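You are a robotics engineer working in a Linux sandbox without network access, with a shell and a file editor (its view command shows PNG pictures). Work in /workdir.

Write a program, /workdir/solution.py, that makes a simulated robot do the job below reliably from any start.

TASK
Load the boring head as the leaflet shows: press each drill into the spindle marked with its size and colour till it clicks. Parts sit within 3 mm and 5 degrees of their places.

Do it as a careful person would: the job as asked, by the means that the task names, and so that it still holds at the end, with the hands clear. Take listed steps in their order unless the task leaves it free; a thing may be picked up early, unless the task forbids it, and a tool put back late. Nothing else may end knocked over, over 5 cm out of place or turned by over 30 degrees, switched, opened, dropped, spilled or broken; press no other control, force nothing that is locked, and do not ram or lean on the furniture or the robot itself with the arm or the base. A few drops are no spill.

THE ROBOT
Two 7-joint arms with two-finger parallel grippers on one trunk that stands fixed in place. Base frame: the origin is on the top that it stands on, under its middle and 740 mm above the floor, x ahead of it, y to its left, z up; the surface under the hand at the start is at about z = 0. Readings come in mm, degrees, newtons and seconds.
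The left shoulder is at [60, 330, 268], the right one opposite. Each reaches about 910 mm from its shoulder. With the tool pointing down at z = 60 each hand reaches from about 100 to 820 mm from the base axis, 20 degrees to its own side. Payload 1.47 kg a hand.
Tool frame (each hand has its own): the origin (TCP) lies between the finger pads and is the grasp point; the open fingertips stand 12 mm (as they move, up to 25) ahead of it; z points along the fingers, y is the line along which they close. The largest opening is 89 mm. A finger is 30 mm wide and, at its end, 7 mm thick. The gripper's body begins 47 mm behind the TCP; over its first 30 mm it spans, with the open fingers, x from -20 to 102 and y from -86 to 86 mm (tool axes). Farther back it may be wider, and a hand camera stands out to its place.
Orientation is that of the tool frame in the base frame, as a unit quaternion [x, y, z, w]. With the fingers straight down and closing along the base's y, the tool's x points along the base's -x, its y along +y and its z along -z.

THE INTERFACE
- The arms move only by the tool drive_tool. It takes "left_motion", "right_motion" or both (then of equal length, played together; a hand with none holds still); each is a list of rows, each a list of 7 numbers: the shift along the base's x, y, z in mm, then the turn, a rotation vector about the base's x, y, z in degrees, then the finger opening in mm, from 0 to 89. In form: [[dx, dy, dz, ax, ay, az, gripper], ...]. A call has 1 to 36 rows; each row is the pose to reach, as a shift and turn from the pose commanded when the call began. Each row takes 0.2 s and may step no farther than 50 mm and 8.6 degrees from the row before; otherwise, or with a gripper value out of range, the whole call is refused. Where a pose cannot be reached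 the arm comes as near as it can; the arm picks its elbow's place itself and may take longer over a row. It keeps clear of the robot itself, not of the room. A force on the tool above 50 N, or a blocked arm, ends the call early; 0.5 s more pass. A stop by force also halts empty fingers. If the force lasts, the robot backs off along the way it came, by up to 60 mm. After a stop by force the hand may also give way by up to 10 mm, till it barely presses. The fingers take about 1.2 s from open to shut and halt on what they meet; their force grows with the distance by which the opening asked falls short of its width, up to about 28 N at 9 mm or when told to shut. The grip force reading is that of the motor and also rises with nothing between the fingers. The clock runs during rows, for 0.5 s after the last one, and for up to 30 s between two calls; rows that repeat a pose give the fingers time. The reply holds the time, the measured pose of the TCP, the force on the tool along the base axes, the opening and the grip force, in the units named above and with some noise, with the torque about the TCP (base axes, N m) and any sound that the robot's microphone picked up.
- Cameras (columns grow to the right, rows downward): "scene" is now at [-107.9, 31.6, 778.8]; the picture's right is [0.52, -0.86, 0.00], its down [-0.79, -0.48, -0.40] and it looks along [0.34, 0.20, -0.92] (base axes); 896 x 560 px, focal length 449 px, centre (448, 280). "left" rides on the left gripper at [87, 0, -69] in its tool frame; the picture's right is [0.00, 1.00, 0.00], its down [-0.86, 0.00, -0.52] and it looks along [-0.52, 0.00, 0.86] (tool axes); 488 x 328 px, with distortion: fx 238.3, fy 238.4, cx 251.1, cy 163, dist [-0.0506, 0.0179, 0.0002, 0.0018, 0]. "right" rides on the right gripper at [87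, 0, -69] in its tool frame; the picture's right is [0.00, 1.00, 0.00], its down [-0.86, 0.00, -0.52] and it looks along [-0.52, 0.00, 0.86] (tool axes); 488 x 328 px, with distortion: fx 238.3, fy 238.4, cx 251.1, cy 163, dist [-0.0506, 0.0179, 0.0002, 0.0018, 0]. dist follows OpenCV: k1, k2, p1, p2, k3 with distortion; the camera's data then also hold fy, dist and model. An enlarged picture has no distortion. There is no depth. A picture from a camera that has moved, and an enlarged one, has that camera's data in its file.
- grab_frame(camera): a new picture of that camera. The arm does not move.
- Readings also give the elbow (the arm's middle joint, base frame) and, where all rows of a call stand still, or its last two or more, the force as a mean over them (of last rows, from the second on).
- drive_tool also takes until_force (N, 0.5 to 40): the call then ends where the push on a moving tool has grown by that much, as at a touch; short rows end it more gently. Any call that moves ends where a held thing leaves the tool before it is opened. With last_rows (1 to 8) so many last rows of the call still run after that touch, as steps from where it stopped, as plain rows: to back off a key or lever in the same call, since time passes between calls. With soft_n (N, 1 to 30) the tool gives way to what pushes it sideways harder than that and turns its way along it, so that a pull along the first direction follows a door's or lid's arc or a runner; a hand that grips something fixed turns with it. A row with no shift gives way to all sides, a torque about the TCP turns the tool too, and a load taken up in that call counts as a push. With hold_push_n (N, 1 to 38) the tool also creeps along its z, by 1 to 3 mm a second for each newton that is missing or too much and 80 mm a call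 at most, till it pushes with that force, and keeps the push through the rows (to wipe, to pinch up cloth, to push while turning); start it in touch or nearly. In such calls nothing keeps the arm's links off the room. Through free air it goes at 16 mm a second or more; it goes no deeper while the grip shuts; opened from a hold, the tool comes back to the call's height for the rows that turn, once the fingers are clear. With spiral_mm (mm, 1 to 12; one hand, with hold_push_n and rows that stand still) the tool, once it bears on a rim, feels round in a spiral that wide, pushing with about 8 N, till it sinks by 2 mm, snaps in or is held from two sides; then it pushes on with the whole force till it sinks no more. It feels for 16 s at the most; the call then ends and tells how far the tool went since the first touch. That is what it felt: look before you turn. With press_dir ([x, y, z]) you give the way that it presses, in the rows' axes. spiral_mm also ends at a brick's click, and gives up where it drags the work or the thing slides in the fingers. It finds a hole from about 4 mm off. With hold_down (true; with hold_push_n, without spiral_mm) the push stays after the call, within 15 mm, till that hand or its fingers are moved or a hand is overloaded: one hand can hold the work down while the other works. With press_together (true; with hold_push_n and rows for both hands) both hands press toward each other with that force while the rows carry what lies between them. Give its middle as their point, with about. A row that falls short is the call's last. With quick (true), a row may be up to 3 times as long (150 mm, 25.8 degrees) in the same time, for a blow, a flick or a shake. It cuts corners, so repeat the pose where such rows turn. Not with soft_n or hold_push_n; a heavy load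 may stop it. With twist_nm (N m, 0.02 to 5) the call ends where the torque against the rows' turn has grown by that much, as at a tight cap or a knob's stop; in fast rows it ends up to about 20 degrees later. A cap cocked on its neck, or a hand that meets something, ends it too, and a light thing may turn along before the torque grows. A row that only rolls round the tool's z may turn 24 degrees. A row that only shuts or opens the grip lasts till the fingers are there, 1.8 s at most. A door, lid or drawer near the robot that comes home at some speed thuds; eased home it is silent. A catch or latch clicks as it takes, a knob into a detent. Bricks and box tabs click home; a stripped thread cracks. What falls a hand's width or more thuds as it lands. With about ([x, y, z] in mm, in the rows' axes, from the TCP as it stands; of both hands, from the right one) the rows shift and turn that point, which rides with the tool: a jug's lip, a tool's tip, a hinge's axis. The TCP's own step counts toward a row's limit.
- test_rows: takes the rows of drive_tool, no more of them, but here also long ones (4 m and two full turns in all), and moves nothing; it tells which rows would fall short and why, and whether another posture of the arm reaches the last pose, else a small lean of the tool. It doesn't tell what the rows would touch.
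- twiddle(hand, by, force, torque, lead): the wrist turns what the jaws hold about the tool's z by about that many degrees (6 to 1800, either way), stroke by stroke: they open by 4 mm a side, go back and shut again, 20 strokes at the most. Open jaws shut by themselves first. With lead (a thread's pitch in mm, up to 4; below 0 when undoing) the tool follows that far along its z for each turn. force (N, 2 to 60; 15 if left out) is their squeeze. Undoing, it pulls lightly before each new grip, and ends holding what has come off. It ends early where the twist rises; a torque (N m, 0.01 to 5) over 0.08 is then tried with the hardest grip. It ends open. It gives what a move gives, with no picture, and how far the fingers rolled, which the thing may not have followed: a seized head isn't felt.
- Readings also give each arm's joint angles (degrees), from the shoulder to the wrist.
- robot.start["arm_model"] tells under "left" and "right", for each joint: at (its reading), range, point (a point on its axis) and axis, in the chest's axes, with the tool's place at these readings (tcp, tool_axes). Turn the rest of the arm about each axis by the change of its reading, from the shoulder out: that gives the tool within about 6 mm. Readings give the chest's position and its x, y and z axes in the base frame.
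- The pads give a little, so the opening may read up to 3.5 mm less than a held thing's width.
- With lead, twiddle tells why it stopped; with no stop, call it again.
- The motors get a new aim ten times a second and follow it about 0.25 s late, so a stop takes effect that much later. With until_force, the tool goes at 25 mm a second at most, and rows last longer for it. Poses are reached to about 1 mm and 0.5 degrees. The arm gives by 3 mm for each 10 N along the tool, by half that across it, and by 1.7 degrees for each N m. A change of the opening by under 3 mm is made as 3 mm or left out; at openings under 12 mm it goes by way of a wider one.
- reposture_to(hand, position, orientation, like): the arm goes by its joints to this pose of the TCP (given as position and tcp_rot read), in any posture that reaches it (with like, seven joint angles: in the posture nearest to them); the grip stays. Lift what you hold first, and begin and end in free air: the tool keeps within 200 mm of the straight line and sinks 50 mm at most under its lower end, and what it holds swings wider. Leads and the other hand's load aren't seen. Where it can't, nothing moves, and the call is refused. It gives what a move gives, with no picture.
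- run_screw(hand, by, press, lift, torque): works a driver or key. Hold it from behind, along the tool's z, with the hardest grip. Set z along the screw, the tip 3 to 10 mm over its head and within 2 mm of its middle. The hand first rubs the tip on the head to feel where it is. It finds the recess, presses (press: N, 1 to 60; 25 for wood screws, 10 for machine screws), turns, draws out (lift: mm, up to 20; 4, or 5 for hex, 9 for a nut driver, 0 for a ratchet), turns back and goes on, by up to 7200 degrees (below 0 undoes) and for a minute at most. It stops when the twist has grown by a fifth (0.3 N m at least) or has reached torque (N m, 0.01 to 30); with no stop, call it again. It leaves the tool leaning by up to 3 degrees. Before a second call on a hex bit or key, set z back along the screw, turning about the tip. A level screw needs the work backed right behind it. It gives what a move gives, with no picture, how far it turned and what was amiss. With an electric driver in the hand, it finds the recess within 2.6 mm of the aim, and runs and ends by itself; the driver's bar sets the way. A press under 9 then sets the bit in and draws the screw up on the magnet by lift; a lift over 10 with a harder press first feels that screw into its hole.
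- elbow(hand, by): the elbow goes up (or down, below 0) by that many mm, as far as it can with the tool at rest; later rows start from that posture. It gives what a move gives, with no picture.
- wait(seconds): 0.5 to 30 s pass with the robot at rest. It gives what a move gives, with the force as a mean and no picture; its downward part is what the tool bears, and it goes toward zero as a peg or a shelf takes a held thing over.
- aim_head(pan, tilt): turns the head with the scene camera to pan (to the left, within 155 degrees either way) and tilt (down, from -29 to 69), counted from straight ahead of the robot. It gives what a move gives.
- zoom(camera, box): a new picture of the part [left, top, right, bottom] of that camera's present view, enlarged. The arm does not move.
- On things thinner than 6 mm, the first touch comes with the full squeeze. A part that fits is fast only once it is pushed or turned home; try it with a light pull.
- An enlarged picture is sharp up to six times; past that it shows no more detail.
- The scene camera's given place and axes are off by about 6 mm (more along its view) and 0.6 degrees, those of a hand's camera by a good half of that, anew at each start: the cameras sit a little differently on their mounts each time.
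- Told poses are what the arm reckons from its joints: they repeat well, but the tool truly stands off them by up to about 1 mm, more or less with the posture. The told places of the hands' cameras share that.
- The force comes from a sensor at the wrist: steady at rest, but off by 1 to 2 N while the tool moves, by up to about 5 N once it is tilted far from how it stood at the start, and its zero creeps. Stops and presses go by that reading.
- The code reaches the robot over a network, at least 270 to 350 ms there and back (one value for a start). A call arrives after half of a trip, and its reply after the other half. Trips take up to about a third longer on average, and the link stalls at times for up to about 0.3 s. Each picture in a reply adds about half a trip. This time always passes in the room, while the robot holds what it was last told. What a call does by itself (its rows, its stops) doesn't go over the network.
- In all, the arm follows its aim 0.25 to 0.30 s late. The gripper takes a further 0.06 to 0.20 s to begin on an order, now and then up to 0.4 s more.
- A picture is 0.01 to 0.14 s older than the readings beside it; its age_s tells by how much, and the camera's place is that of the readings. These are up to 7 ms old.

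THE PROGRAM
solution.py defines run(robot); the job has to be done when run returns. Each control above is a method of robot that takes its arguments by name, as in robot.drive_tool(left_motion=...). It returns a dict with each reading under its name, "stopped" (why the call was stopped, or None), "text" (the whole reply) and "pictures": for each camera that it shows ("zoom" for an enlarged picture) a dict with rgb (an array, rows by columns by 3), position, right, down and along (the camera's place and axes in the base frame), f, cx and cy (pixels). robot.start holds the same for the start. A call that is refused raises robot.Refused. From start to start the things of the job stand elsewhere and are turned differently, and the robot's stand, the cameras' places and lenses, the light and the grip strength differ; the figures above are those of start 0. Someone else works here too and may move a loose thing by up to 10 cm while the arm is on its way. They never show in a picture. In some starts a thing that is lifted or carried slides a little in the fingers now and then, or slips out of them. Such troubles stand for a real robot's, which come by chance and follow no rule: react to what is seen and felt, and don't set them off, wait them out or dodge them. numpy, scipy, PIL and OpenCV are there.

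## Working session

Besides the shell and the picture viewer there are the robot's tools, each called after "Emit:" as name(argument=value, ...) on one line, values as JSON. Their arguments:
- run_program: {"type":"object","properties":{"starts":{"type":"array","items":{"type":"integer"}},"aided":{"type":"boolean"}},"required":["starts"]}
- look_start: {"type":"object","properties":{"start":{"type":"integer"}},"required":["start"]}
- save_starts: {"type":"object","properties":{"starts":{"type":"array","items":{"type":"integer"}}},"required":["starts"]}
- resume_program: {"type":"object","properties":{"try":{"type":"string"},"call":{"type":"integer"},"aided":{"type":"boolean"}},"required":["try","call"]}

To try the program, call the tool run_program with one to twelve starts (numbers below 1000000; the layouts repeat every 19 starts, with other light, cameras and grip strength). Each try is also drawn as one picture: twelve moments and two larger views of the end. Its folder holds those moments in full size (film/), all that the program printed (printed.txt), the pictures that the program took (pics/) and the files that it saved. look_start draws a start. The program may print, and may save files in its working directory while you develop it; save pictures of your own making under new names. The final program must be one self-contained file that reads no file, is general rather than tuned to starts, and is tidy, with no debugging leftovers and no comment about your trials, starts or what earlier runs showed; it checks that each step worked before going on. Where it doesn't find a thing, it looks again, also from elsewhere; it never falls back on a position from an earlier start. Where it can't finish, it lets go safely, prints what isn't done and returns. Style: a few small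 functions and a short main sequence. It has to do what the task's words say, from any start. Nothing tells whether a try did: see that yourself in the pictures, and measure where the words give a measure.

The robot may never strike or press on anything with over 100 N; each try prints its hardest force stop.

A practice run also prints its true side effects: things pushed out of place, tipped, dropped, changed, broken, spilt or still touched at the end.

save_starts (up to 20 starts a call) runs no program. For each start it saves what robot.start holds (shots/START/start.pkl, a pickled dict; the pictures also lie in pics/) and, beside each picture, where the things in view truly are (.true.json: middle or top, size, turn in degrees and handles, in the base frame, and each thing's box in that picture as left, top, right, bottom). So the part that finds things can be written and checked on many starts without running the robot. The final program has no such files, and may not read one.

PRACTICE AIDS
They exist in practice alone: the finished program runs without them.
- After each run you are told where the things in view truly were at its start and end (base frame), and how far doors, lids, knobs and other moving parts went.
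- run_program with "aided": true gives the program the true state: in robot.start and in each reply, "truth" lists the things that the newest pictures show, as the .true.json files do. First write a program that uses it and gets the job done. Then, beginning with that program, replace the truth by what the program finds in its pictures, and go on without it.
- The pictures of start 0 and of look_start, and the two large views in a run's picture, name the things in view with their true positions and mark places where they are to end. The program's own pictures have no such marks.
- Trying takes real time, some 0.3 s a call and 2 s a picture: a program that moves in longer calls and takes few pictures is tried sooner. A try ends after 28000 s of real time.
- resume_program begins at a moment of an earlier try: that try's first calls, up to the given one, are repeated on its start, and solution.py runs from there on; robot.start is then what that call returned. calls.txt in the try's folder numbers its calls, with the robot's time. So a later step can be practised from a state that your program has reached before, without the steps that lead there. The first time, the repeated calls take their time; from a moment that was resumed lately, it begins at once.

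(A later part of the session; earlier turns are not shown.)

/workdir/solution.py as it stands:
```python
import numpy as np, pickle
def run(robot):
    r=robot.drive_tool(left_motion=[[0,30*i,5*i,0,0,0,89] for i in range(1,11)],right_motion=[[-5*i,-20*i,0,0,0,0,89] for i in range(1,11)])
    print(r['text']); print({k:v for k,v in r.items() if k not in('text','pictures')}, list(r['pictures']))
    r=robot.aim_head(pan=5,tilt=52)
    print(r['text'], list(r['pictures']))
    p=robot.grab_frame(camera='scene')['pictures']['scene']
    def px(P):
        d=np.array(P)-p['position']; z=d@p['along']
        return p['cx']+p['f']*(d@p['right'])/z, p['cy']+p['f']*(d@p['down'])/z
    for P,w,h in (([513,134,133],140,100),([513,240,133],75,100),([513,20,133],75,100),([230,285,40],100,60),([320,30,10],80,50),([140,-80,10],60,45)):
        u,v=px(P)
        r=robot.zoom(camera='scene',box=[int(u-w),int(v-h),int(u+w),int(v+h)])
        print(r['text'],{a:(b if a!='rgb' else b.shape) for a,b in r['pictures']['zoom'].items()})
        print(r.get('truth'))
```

View /workdir/runs/003_start0/film.png

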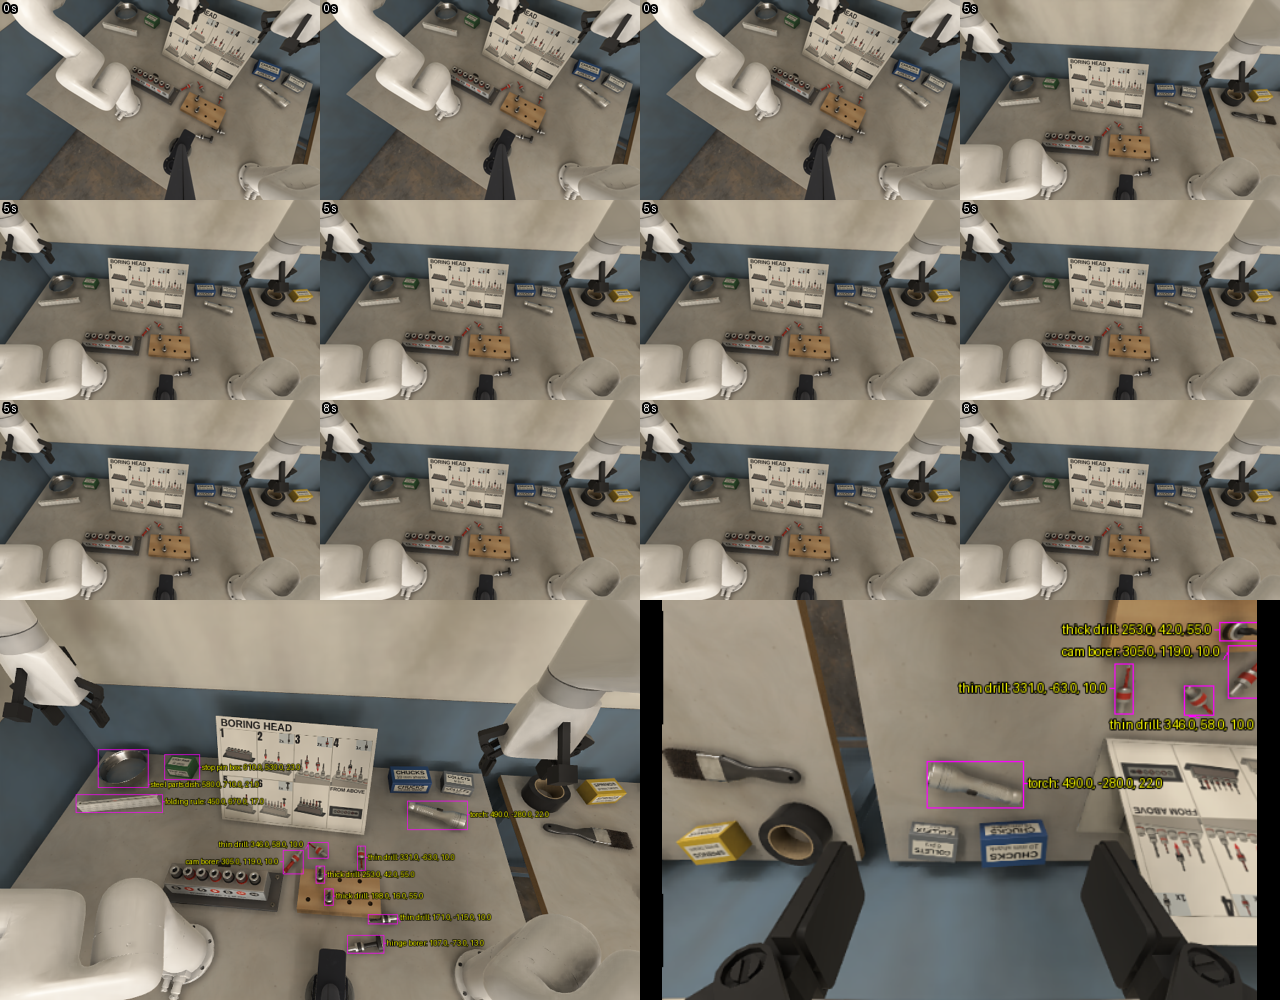

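View /workdir/runs/003_start0/pics/004_zoom.png

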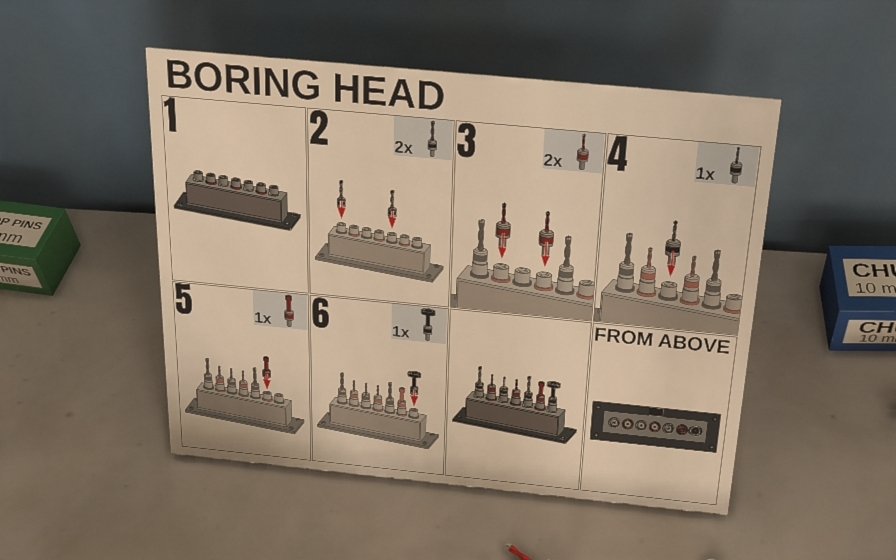

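View /workdir/runs/003_start0/pics/007_zoom.png

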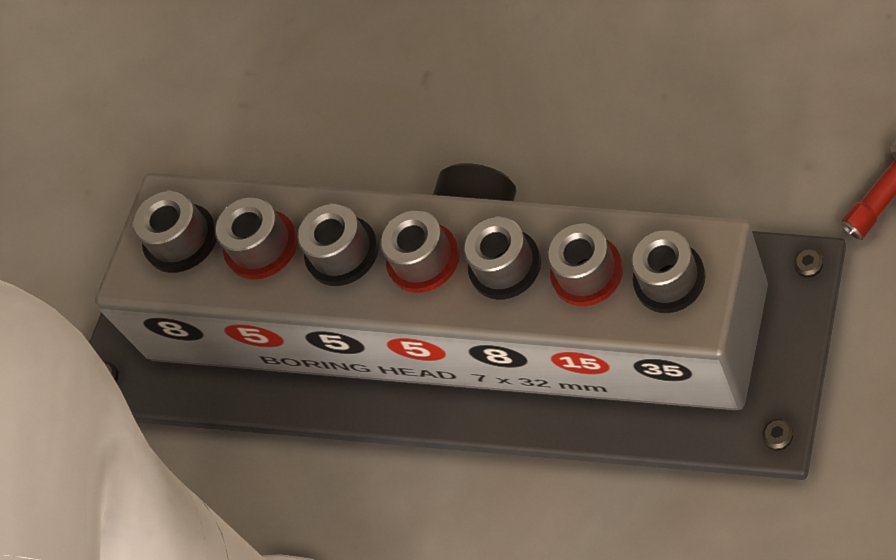

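View /workdir/runs/003_start0/pics/008_zoom.png

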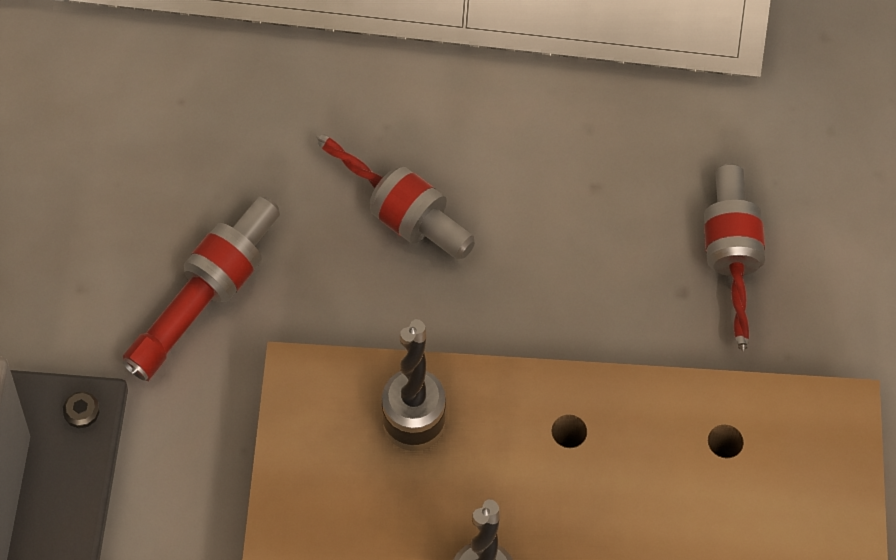

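View /workdir/runs/003_start0/pics/009_zoom.png

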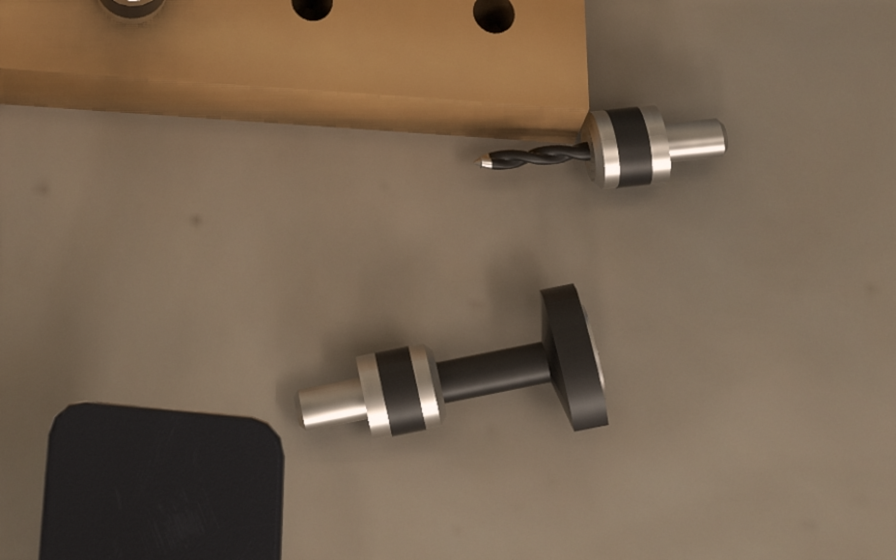

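```bash
cd /workdir; cat > dev/base.py <<'E'
import numpy as np, cv2, pickle
from scipy.spatial.transform import Rotation as Rot
np.set_printoptions(precision=2,suppress=True,linewidth=160)
def unit(v):
    v=np.asarray(v,float); return v/np.linalg.norm(v)
def frame(z,x):
    z=unit(z); x=unit(np.asarray(x,float)-z*np.dot(x,z)); return np.column_stack([x,np.cross(z,x),z])
def heading(a): return np.array([np.cos(np.radians(a)),np.sin(np.radians(a)),0])
def down(a): return frame([0,0,-1],heading(a))
def turn(axis,deg): return Rot.from_rotvec(unit(axis)*deg,degrees=True).as_matrix()
CAM=np.array([87,0,-69.]); CAMZ=unit([-0.5172,0,0.8558])
class Rig:
    def __init__(s,robot): s.r=robot; s.last=dict(robot.start); s.grip={h:robot.start[h+'_grip_width'] if robot.start[h+'_grasp_force']<5 else 0 for h in('left','right')}
    def call(s,name,**k):
        r=getattr(s.r,name)(**k); s.last.update(r); return r
    def pose(s,h): return np.array(s.last[h+'_position']),Rot.from_quat(s.last[h+'_tcp_rot']).as_matrix()
    def rows(s,h,p=None,R=None,g=None,step=40,deg=8,hold=0):
        p0,R0=s.pose(h)
        d=np.zeros(3) if p is None else np.asarray(p,float)-p0
        a=np.zeros(3) if R is None else Rot.from_matrix(R@R0.T).as_rotvec(degrees=True)
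        if g is not None: s.grip[h]=g
        n=int(max(1,np.ceil(np.linalg.norm(d)/step),np.ceil(np.linalg.norm(a)/deg))); n=min(n,36-hold)
        return [[*map(float,d*min(i/n,1)),*map(float,a*min(i/n,1)),float(s.grip[h])] for i in range(1,n+1+hold)]
    def move(s,h,p=None,R=None,g=None,step=40,deg=8,hold=0,**k):
        r=s.call('drive_tool',**{h+'_motion':s.rows(h,p,R,g,step,deg,hold)},**k)
        s.show(h,r,p,R); return r
    def show(s,h,r,p=None,R=None):
        p1,R1=s.pose(h)
        extra=[l for l in r['text'].split('\n') if not l.startswith(('left','right','chest','head pan','time'))]
        print(r['time'],h,p1,'err',None if p is None else p1-p,None if R is None else round(np.degrees(Rot.from_matrix(R@R1.T).magnitude()),1),'F',r[h+'_ft_force'],'w',r[h+'_grip_width'],r[h+'_grasp_force'],'q',np.round(r[h+'_joint angles']).astype(int),r['stopped'],extra)
    def zoom(s,cam,P,rad):
        v=s.cam(cam); d=np.asarray(P,float)-v['position']; z=d@v['along']
        u,w=v['cx']+v['f']*(d@v['right'])/z,v['cy']+v['f']*(d@v['down'])/z; k=v['f']*rad/z
        H,W=v['rgb'].shape[:2]
        return s.call('zoom',camera=cam,box=[int(max(0,u-k)),int(max(0,w-k*H/W)),int(min(W,u+k)),int(min(H,w+k*H/W))])['pictures']['zoom']
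    def cam(s,cam):
        if cam=='scene': return s.scene
        p,R=s.pose(cam)
        return dict(position=p+R@CAM,along=R@CAMZ,right=R[:,1],down=R@np.cross(CAMZ,[0,1,0]),f=238.,cx=248,cy=163,rgb=np.zeros((328,488)))
    def look(s,h,P,yaw,dist,lean=0):
        R=down(yaw)@turn([0,1,0],lean)
        return s.move(h,np.asarray(P)-R@(CAM+CAMZ*dist),R,hold=2)
E
cat dev/base.py - > solution.py <<'E'
def run(robot):
    g=Rig(robot)
    g.move('right',[300,-330,330],down(180))
    H=np.array([323,130,75.])
    for yaw,dist,lean in ((180,230,0),(180,250,31),(135,250,15),(90,250,15),(225,250,15),(270,250,15),(270,250,31)):
        g.look('left',H,yaw,dist,lean)
        g.call('grab_frame',camera='left')
        g.zoom('left',H,130 if yaw==180 else 170)
    g.move('left',[330,200,300],down(180))
    g.move('left',[330,200,300],down(90))
    g.move('left',[330,100,300],frame([0,-1,0],[0,0,1]))
    g.move('right',[330,-100,230],down(180),g=20,hold=6)
    g.call('grab_frame',camera='left'); g.zoom('left',[310,-100,280],140)
    g.move('right',[330,-100,230],down(270),g=20,hold=2)
    g.call('grab_frame',camera='left'); g.zoom('left',[330,-100,260],100)
    g.move('right',[330,-330,330],down(180))
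    g.move('left',[250,150,330],frame([-1,-.6,-.2],[0,0,1]))
    g.call('grab_frame',camera='left')
    g.move('right',[200,-300,400],down(180))
    g.move('right',[150,-230,400],down(290))
    g.move('right',[100,-150,400],frame([-.4,1,-.5],[0,0,1]))
    g.call('grab_frame',camera='right')
E
```

```text
(no output)
```

Emit:
run_program(starts=[8], aided=true)

```text
start 8: the program ran to its end; ended at 64 s after 38 calls; force stops 0; side effects: none; picture: runs/004_start8/film.png
truly, at the start (base frame, mm): thick drill middle [293.0, -125.0, 55.0], turned -90.0 degrees; thin drill middle [195.0, -188.0, 10.0], turned -175.0 degrees; thin drill middle [197.0, -80.0, 10.0], turned -35.0 degrees; thin drill middle [329.0, -35.0, 10.0], turned -97.0 degrees; thick drill middle [348.0, -100.0, 55.0], turned -90.0 degrees; cam borer middle [240.0, -138.0, 10.0], turned 133.0 degrees; hinge borer middle [392.0, -82.0, 13.0], turned 164.0 degrees; boring head leaflet middle [581.0, -42.0, 133.0], turned -83.0 degrees; drill block middle [320.0, -150.0, 15.0], turned -90.0 degrees
truly, at the end (base frame, mm): thick drill middle [293.0, -125.0, 55.0], turned -90.0 degrees; thin drill middle [195.0, -188.0, 10.0], turned -175.0 degrees; thin drill middle [197.0, -80.0, 10.0], turned -35.0 degrees; thin drill middle [329.0, -35.0, 10.0], turned -97.0 degrees; thick drill middle [348.0, -100.0, 55.0], turned -90.0 degrees; cam borer middle [240.0, -138.0, 10.0], turned 133.0 degrees; hinge borer middle [392.0, -82.0, 13.0], turned 164.0 degrees; drill block middle [320.0, -150.0, 15.0], turned -90.0 degrees
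2.1 right [ 299.9 -330.   330.2] err [-0.1  0.   0.2] 0.3 F [0.3, 0.2, 0.1] w 88.8 0.0 q [  52  -58  -28  137  -24   98 -147] None []
4.2 left [291.  130.2 202.7] err [-0.04  0.2  -0.14] 0.0 F [0.3, -0.4, 0.7] w 88.8 0.1 q [  45  -32   -4  150   -2   62 -137] None []
7.1 left [361.3 129.6 220.8] err [-0.1  -0.4  -0.25] 0.3 F [-0.7, -1.0, 0.6] w 88.8 0.1 q [  43    3  -18  115   13   91 -158] None []
10.4 left [321.2 132.9 226.3] err [0.57 0.53 0.33] 0.2 F [0.2, -0.4, 0.4] w 88.8 0.1 q [  83  -20  -40  130  -12   81 -175] None []
13.8 left [321.9 132.8 225.9] err [-1.1  -0.55 -0.07] 0.4 F [-0.2, -0.6, 0.5] w 88.8 0.1 q [ 138  -71  -60  129  -55  114 -175] None []
19.3 left [321.1 128.7 225.8] err [ 0.47  1.07 -0.17] 0.4 F [0.1, -0.4, 0.6] w 88.8 0.0 q [104 -59 -60 139 -34  78 -67] None []
22.6 left [323.1 126.1 226.3] err [ 0.1  -0.55  0.33] 0.3 F [0.0, -0.5, 0.7] w 88.8 0.0 q [ 89 -54 -50 148 -32  64 -28] None []
25.1 left [322.6 168.2 220.8] err [-0.4  -0.2  -0.25] 0.4 F [-0.1, -0.5, 0.6] w 88.8 0.1 q [ 76 -72 -57 158 -35  60 -38] None []
29.2 left [330.4 199.8 300.9] err [ 0.4 -0.2  0.9] 0.3 F [0.1, -0.1, 0.5] w 88.8 0.1 q [ 107  -68  -45  132  -42  103 -106] None []
32.5 left [330.1 200.4 298.9] err [ 0.1  0.4 -1.1] 0.5 F [0.5, -0.5, 0.2] w 88.8 0.0 q [ 135  -93  -39  129  -56  130 -176] None []
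34.1 left [330.1 188.4 298.9] err [ 0.1 88.4 -1.1] 158.9 F [0.1, 0.1, 0.6] w 88.8 0.1 q [ 164 -109  -20  135  -69  156 -175] None []
37.5 right [329.6 -99.9 229.9] err [-0.4  0.1 -0.1] 0.3 F [-0.7, 0.0, 0.1] w 20.4 0.0 q [  67  -24  -24  138  -11   65 -130] None []
42.8 right [ 329.5 -100.1  230.3] err [-0.5 -0.1  0.3] 0.4 F [-0.4, 0.1, 0.4] w 20.4 0.1 q [ 136  -81  -58  132  -60  107 -175] None []
47.0 right [ 330.2 -330.9  329.7] err [ 0.2 -0.9 -0.3] 0.1 F [0.1, 0.0, 0.1] w 20.4 0.2 q [  92  -79  -38  129  -44  118 -121] None []
51.8 left [249.5 150.  330.7] err [-0.5  0.   0.7] 0.3 F [-0.9, -0.7, 0.2] w 88.8 0.0 q [109 -97 -74 133  -4  90 -74] None []
53.9 right [ 199.  -300.5  400. ] err [-1.  -0.5  0. ] 0.3 F [-0.4, -0.1, 0.0] w 20.4 0.1 q [  88  -73  -18  128  -21  123 -109] None []
57.5 right [ 151.  -229.6  399.8] err [ 1.   0.4 -0.2] 0.2 F [-0.2, 0.0, -0.5] w 20.4 0.0 q [ 146  -80  -17  126  -23  132 -162] None []
62.9 right [  99.8 -149.5  399.7] err [-0.2  0.5 -0.3] 0.3 F [-0.7, 0.2, 0.3] w 20.4 0.0 q [ 56 -99 -26 164  28  78 -57] None []
```

```bash
cd /workdir; d=$(ls -d runs/* | tail -1); cat $d/printed.txt; ls $d/pics/*.png
cat > dev/sheet.py <<'E'
import sys,cv2,numpy as np,os
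out,cols,w=sys.argv[1],int(sys.argv[2]),int(sys.argv[3]); fs=sys.argv[4:]
h=int(w*328/488); ims=[]
for f in fs:
    im=cv2.imread(f); s=min(w/im.shape[1],h/im.shape[0]); im=cv2.resize(im,None,fx=s,fy=s,interpolation=cv2.INTER_AREA if s<1 else cv2.INTER_CUBIC)
    c=np.zeros((h,w,3),'u1'); c[:im.shape[0],:im.shape[1]]=im[:h,:w]
    cv2.putText(c,os.path.basename(f)[:-4],(3,14),0,.5,(0,255,255),1); ims.append(c)
while len(ims)%cols: ims.append(ims[0]*0)
cv2.imwrite(out,np.vstack([np.hstack(ims[i:i+cols]) for i in range(0,len(ims),cols)]))
E
python3 dev/sheet.py dev/s.png 4 400 $(ls $d/pics/*.png | tail -n +4)
```

```text
2.1 right [ 299.9 -330.   330.2] err [-0.1  0.   0.2] 0.3 F [0.3, 0.2, 0.1] w 88.8 0.0 q [  52  -58  -28  137  -24   98 -147] None []
4.2 left [291.  130.2 202.7] err [-0.04  0.2  -0.14] 0.0 F [0.3, -0.4, 0.7] w 88.8 0.1 q [  45  -32   -4  150   -2   62 -137] None []
7.1 left [361.3 129.6 220.8] err [-0.1  -0.4  -0.25] 0.3 F [-0.7, -1.0, 0.6] w 88.8 0.1 q [  43    3  -18  115   13   91 -158] None []
10.4 left [321.2 132.9 226.3] err [0.57 0.53 0.33] 0.2 F [0.2, -0.4, 0.4] w 88.8 0.1 q [  83  -20  -40  130  -12   81 -175] None []
13.8 left [321.9 132.8 225.9] err [-1.1  -0.55 -0.07] 0.4 F [-0.2, -0.6, 0.5] w 88.8 0.1 q [ 138  -71  -60  129  -55  114 -175] None []
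19.3 left [321.1 128.7 225.8] err [ 0.47  1.07 -0.17] 0.4 F [0.1, -0.4, 0.6] w 88.8 0.0 q [104 -59 -60 139 -34  78 -67] None []
22.6 left [323.1 126.1 226.3] err [ 0.1  -0.55  0.33] 0.3 F [0.0, -0.5, 0.7] w 88.8 0.0 q [ 89 -54 -50 148 -32  64 -28] None []
25.1 left [322.6 168.2 220.8] err [-0.4  -0.2  -0.25] 0.4 F [-0.1, -0.5, 0.6] w 88.8 0.1 q [ 76 -72 -57 158 -35  60 -38] None []
29.2 left [330.4 199.8 300.9] err [ 0.4 -0.2  0.9] 0.3 F [0.1, -0.1, 0.5] w 88.8 0.1 q [ 107  -68  -45  132  -42  103 -106] None []
32.5 left [330.1 200.4 298.9] err [ 0.1  0.4 -1.1] 0.5 F [0.5, -0.5, 0.2] w 88.8 0.0 q [ 135  -93  -39  129  -56  130 -176] None []
34.1 left [330.1 188.4 298.9] err [ 0.1 88.4 -1.1] 158.9 F [0.1, 0.1, 0.6] w 88.8 0.1 q [ 164 -109  -20  135  -69  156 -175] None []
37.5 right [329.6 -99.9 229.9] err [-0.4  0.1 -0.1] 0.3 F [-0.7, 0.0, 0.1] w 20.4 0.0 q [  67  -24  -24  138  -11   65 -130] None []
42.8 right [ 329.5 -100.1  230.3] err [-0.5 -0.1  0.3] 0.4 F [-0.4, 0.1, 0.4] w 20.4 0.1 q [ 136  -81  -58  132  -60  107 -175] None []
47.0 right [ 330.2 -330.9  329.7] err [ 0.2 -0.9 -0.3] 0.1 F [0.1, 0.0, 0.1] w 20.4 0.2 q [  92  -79  -38  129  -44  118 -121] None []
51.8 left [249.5 150.  330.7] err [-0.5  0.   0.7] 0.3 F [-0.9, -0.7, 0.2] w 88.8 0.0 q [109 -97 -74 133  -4  90 -74] None []
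53.9 right [ 199.  -300.5  400. ] err [-1.  -0.5  0. ] 0.3 F [-0.4, -0.1, 0.0] w 20.4 0.1 q [  88  -73  -18  128  -21  123 -109] None []
57.5 right [ 151.  -229.6  399.8] err [ 1.   0.4 -0.2] 0.2 F [-0.2, 0.0, -0.5] w 20.4 0.0 q [ 146  -80  -17  126  -23  132 -162] None []
62.9 right [  99.8 -149.5  399.7] err [-0.2  0.5 -0.3] 0.3 F [-0.7, 0.2, 0.3] w 20.4 0.0 q [ 56 -99 -26 164  28  78 -57] None []
runs/004_start8/pics/000_left.png
runs/004_start8/pics/000_right.png
runs/004_start8/pics/000_scene.png
runs/004_start8/pics/003_left.png
runs/004_start8/pics/004_zoom.png
runs/004_start8/pics/007_left.png
runs/004_start8/pics/008_zoom.png
runs/004_start8/pics/010_left.png
runs/004_start8/pics/011_zoom.png
runs/004_start8/pics/014_left.png
runs/004_start8/pics/015_zoom.png
runs/004_start8/pics/018_left.png
runs/004_start8/pics/019_zoom.png
runs/004_start8/pics/021_left.png
runs/004_start8/pics/022_zoom.png
runs/004_start8/pics/025_left.png
runs/004_start8/pics/026_zoom.png
runs/004_start8/pics/033_left.png
runs/004_start8/pics/034_zoom.png
runs/004_start8/pics/037_left.png
runs/004_start8/pics/038_zoom.png
runs/004_start8/pics/042_left.png
runs/004_start8/pics/048_right.png
```

View /workdir/dev/s.png

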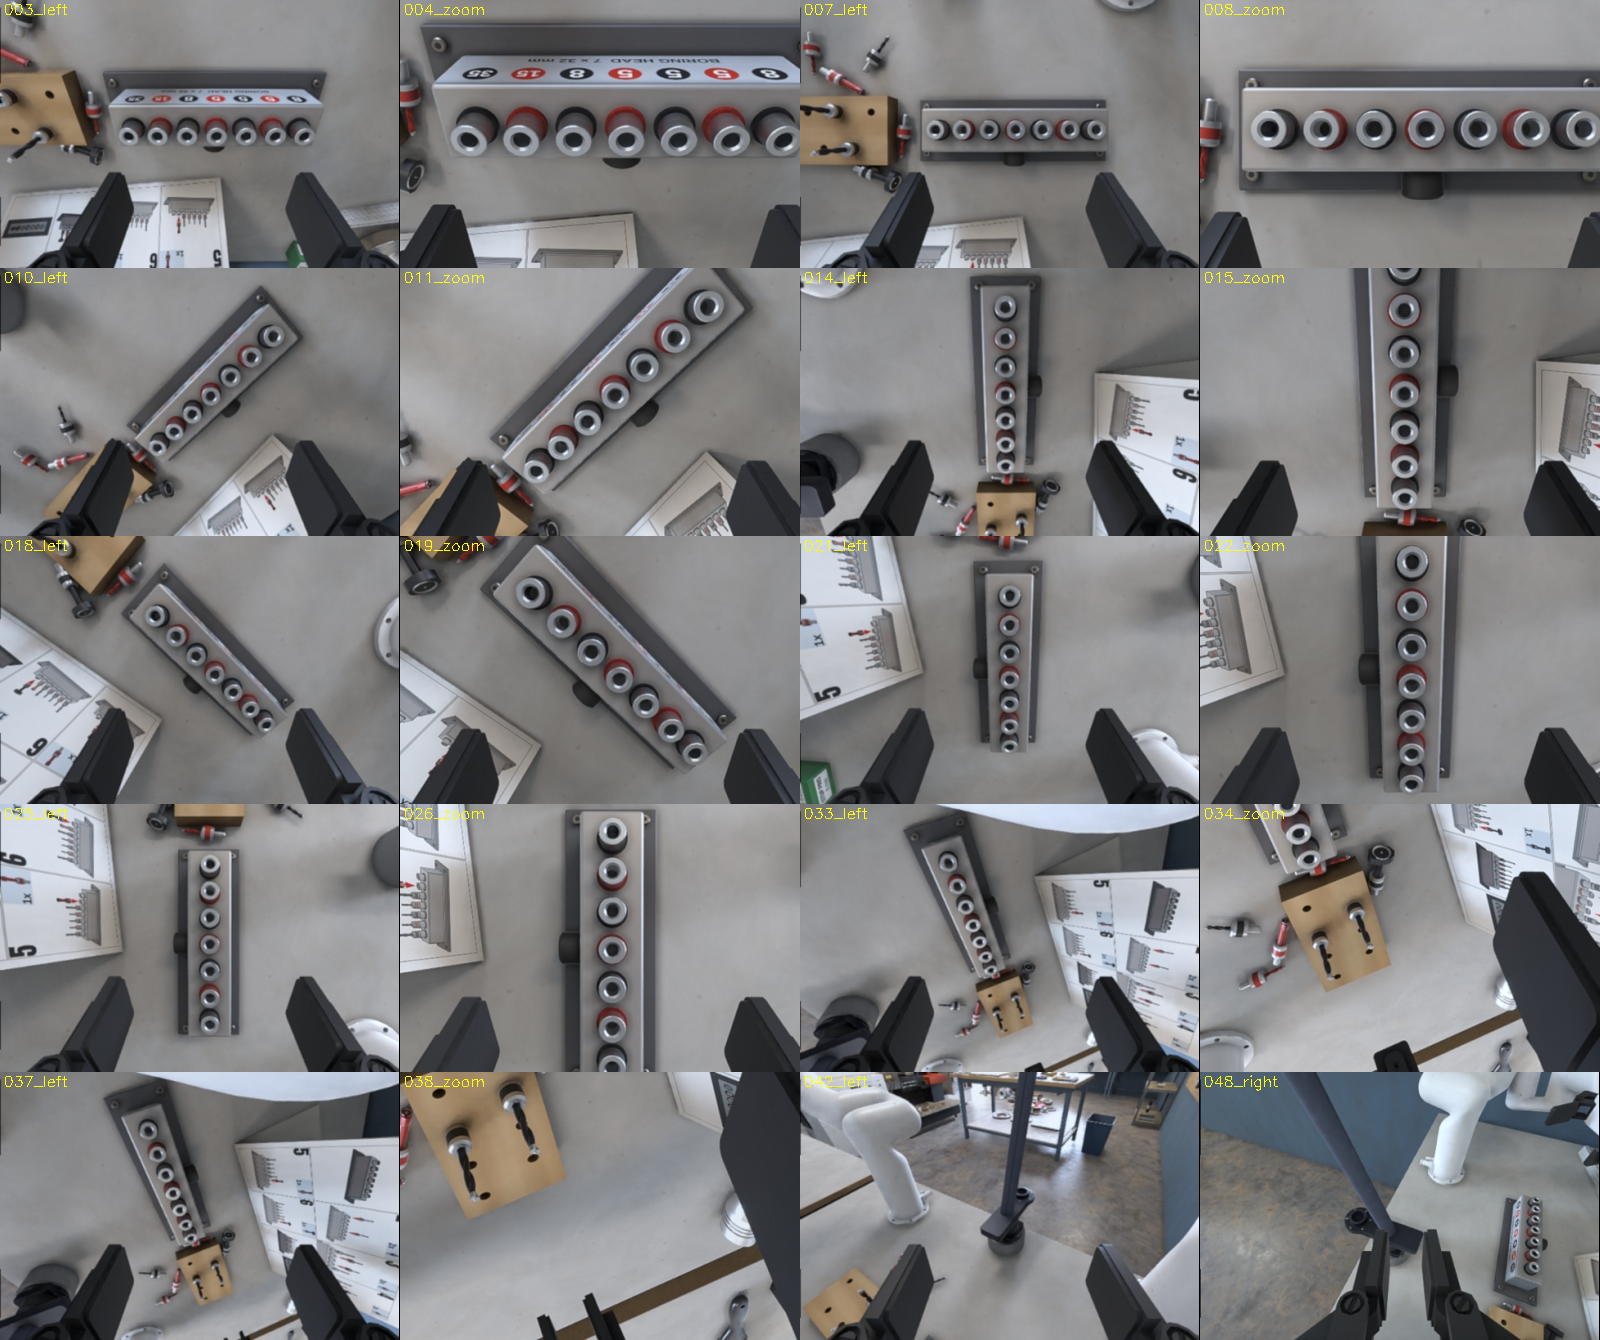

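```bash
cd /workdir; d=runs/004_start8; cat $d/pics/004_zoom.json; echo; cat $d/pics/003_left.json; echo; python3 dev/sheet.py dev/s.png 2 800 $d/pics/{004_zoom,008_zoom,042_left,048_right}.png; python3 -c "
import cv2;print(cv2.imread('$d/pics/004_zoom.png').shape)"; head -12 $d/calls.txt
```

```text
{"position": [204.6, 131.4, 271.3], "right": [-0.0003, 1.0, -0.0004], "down": [0.8557, 0.0004, 0.5175], "along": [0.5175, -0.0003, -0.8557], "f": 421.4, "cx": 251.4, "cy": 164.6, "age_s": 0.038}
{"position": [204.5, 131.5, 271.3], "right": [-0.0003, 1.0, -0.0006], "down": [0.8557, 0.0006, 0.5175], "along": [0.5175, -0.0004, -0.8557], "f": 238.3, "cx": 251.1, "cy": 163.0, "fy": 238.4, "dist": [-0.0506, 0.0179, 0.0002, 0.0018, 0], "model": "radial", "age_s": 0.054}
(327, 488, 3)
1 2.1 s drive_tool
2 4.2 s drive_tool
3 4.5 s grab_frame
4 4.9 s zoom
5 7.1 s drive_tool
6 7.4 s grab_frame
7 7.8 s zoom
8 10.4 s drive_tool
9 10.7 s grab_frame
10 11.2 s zoom
11 13.8 s drive_tool
12 14.1 s grab_frame
```

View /workdir/dev/s.png

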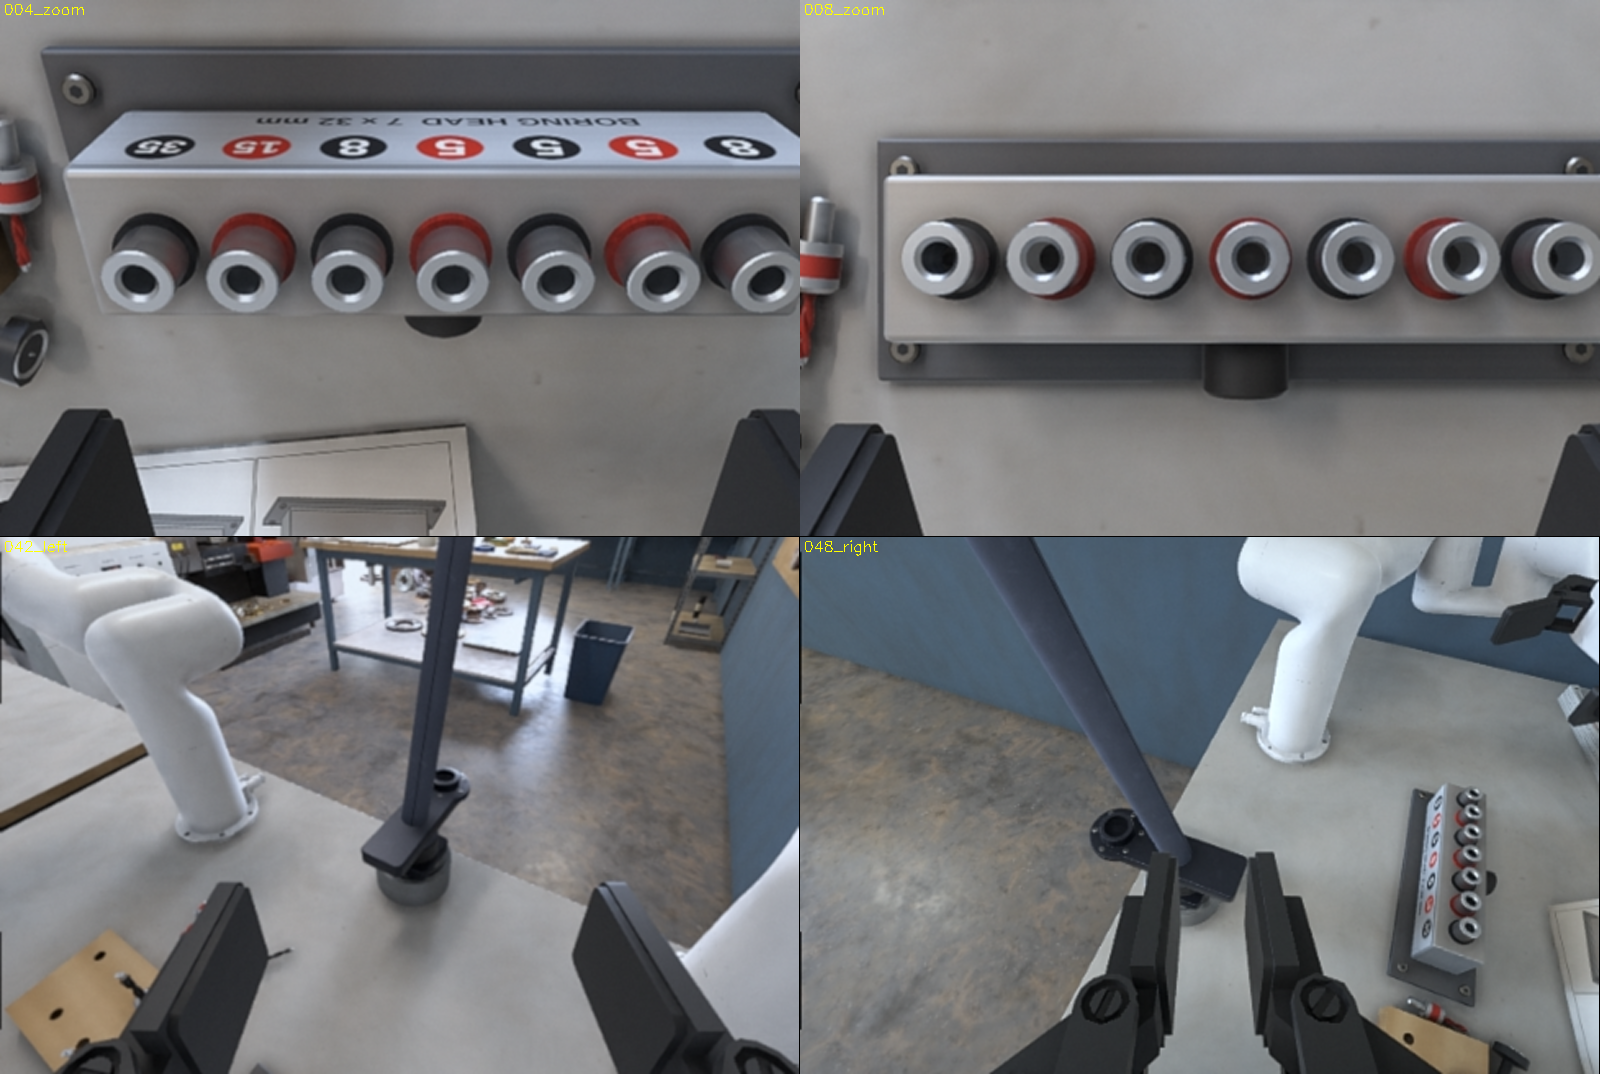

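```bash
cd /workdir; cat > dev/vis.py <<'E'
import json,numpy as np,cv2
from scipy.spatial.transform import Rotation as Rot
from scipy.optimize import least_squares
np.set_printoptions(precision=2,suppress=True,linewidth=160)
def load(f):
    d=json.load(open(f+'.json')); d={k:(np.array(v) if isinstance(v,list) else v) for k,v in d.items()}
    d['rgb']=cv2.imread(f+'.png')[...,::-1].copy(); return d
def cam(d,c=np.zeros(6)):
    R=Rot.from_matrix(np.column_stack([d['right'],d['down'],d['along']])).as_matrix()
    return d['position']+R@c[:3],R@Rot.from_rotvec(c[3:],degrees=True).as_matrix()
def proj(d,P,c=np.zeros(6)):
    p,R=cam(d,c); q=(P-p)@R; x,y=q[...,0]/q[...,2],q[...,1]/q[...,2]
    if 'dist' in d:
        k1,k2,p1,p2,k3=d['dist']; r=x*x+y*y; k=1+k1*r+k2*r*r
        x,y=x*k+2*p1*x*y+p2*(r+2*x*x),y*k+p1*(r+2*y*y)+2*p2*x*y
    return np.stack([d['cx']+d['f']*x,d['cy']+d.get('fy',d['f'])*y],-1)-.5
def rect(d,o,ex,ey,w,h,s,c=np.zeros(6)):
    a,b=np.meshgrid(np.arange(-w,w+1e-6,s),np.arange(-h,h+1e-6,s))
    uv=proj(d,np.array(o)+a[...,None]*np.array(ex)+b[...,None]*np.array(ey),c).astype('f4')
    return cv2.remap(d['rgb'],uv[...,0],uv[...,1],cv2.INTER_CUBIC)
def tri(obs):
    f=lambda P:np.concatenate([proj(d,P,c)-np.array(uv) for d,uv,c in obs])
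    r=least_squares(f,[200,0,50.]); return r.x,np.abs(r.fun).max()
def grid(im,w,h,s,step=10):
    im=im[...,::-1].copy()
    for a in range(-int(w//step)*step,int(w)+1,step):
        x=int(round((a+w)/s)); cv2.line(im,(x,0),(x,8),(0,255,255),1); cv2.putText(im,str(a),(x-8,20),0,.3,(0,255,255),1)
        for b in range(-int(h//step)*step,int(h)+1,step):
            y=int(round((b+h)/s)); cv2.circle(im,(x,y),1,(0,255,0),-1)
    for b in range(-int(h//step)*step,int(h)+1,step): cv2.putText(im,str(b),(2,int((b+h)/s)+3),0,.3,(0,255,255),1)
    return im
E
cat > dev/cal.py <<'E'
from vis import *
ds=[load(f'../runs/004_start8/pics/{n:03d}_zoom') for n in (4,8,11,15,19,22,26)]
def circ(d,P,c,win):
    s=.25; im=rect(d,P,[1,0,0],[0,1,0],13+win,13+win,s,c).astype('f4').mean(2); im=cv2.GaussianBlur(np.log(im+10),(0,0),1)
    a,b=np.meshgrid(*[np.arange(-13,13.01,s)]*2); r=np.hypot(a,b)+1e-9
    gx,gy=cv2.Sobel(im,5,1,0),cv2.Sobel(im,5,0,1); m=np.hypot(gx,gy)+.3
    k=np.exp(-(r-5.2)**2/.2)
    sc=cv2.matchTemplate(gx/m,(k*a/r).astype('f4'),cv2.TM_CCORR)+cv2.matchTemplate(gy/m,(k*b/r).astype('f4'),cv2.TM_CCORR)
    sc=cv2.resize(sc,None,fx=5,fy=5,interpolation=cv2.INTER_CUBIC)/k.sum()
    _,v,_,(x,y)=cv2.minMaxLoc(sc)
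    return proj(d,P+np.array([(x-2)*s/5-win,(y-2)*s/5-win,0]),c),v
x=np.r_[np.zeros(6),321,130,84,0]
def holes(x): return x[6:9]+np.outer(np.arange(3,-4,-1)*32,[-np.sin(x[9]),np.cos(x[9]),0])
for win in (12,4,3):
    obs=[(d,i,*circ(d,P,x[:6],win)) for d in ds for i,P in enumerate(holes(x))]
    print(np.array([o[3] for o in obs]).reshape(-1,7).min(1))
    f=lambda x:np.concatenate([proj(d,holes(x)[i],x[:6])-uv for d,i,uv,v in obs]+[x[:3]/10,x[3:6]/1])
    r=least_squares(f,x,loss='soft_l1',f_scale=.5); x=r.x; print(x,np.std(r.fun[:-6]))
print(r.fun[:-6].reshape(7,-1)); print(np.sqrt(np.diag(np.linalg.inv(r.jac.T@r.jac)))*.4)
c=x[:6]; X,Y=x[6:8]
ims=[grid(rect(ds[1],[X,Y,z],[0,1,0],[1,0,0],160,65,.2,c),160,65,.2)[:, :1000] for z in (8,68)]
ims.append(grid(rect(ds[0],[X-28,Y,0],[0,1,0],[0,0,1],160,90,.2,c),160,90,.2)[440:, :1000])
cv2.imwrite('s.png',np.vstack(ims))
a=load('../runs/004_start8/pics/042_left'); b=load('../runs/004_start8/pics/048_right'); z=np.zeros(6); k=488/800
print(tri([(a,np.array([362,852-537])*k,c),(b,np.array([1228-800,902-537])*k,z)]), tri([(a,np.array([400,868-537])*k,c),(b,np.array([1247-800,857-537])*k,z)]),tri([(a,np.array([416,826-537])*k,c),(b,np.array([1178-800,852-537])*k,z)]))
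E
cd dev; python3 cal.py
```

```text
[0.26 0.33 0.34 0.29 0.4  0.37 0.41]
[ -2.    -3.87   2.11  -0.72  -0.13  20.36 323.04 139.26  81.02  -0.35] 4.476440986912125
[0.24 0.27 0.4  0.3  0.24 0.3  0.29]
[ -3.8   -1.63   5.85  -0.31   0.07   9.46 321.52 140.12  84.18  -0.16] 3.5497582489192596
[0.16 0.75 0.72 0.3  0.3  0.77 0.48]
[ -2.2    0.11   6.3   -0.01  -0.41   3.02 320.54 140.1   86.13  -0.05] 0.8986496179454327
[[ 3.85  1.51  5.73  0.96 -0.49 -1.42  0.2  -1.08  0.26 -0.44  0.07 -0.18 -0.44  0.2 ]
 [-0.11 -0.22 -0.22 -0.16 -0.6  -0.33 -0.46 -0.25 -0.17 -0.28  0.39 -0.32  0.36 -0.13]
 [-0.52 -0.2  -0.46 -0.05 -0.22 -0.17  0.26 -0.02  0.12  0.07  0.36  0.08  0.09 -0.05]
 [ 0.55 -1.57  0.14  0.55  0.13  0.24  0.26  0.42  0.36  0.45  0.41  0.25  0.25  0.08]
 [-1.29  3.77 -0.47 -0.49 -0.28 -0.3  -0.23 -0.04 -0.06  0.32  0.07  0.19 -0.67 -0.3 ]
 [ 0.04 -0.47 -0.21 -0.31 -0.05 -0.06 -0.38  0.28 -0.07  0.64  0.04  0.07  0.03  0.25]
 [ 0.19  0.24  0.01  0.42  0.05  0.64  0.13  0.24  0.02  0.17  0.06  0.13 -0.1  -0.11]]
[0.76 0.66 0.34 0.15 0.19 0.71 0.13 0.07 0.29 0.01]
(array([ 70.81, -31.88,  99.61]), np.float64(1.0239511405023336)) (array([ 74.57,  22.08, 106.97]), np.float64(0.1886149226608893)) (array([-1.38,  1.86, 95.67]), np.float64(1.0781216857443212))
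```

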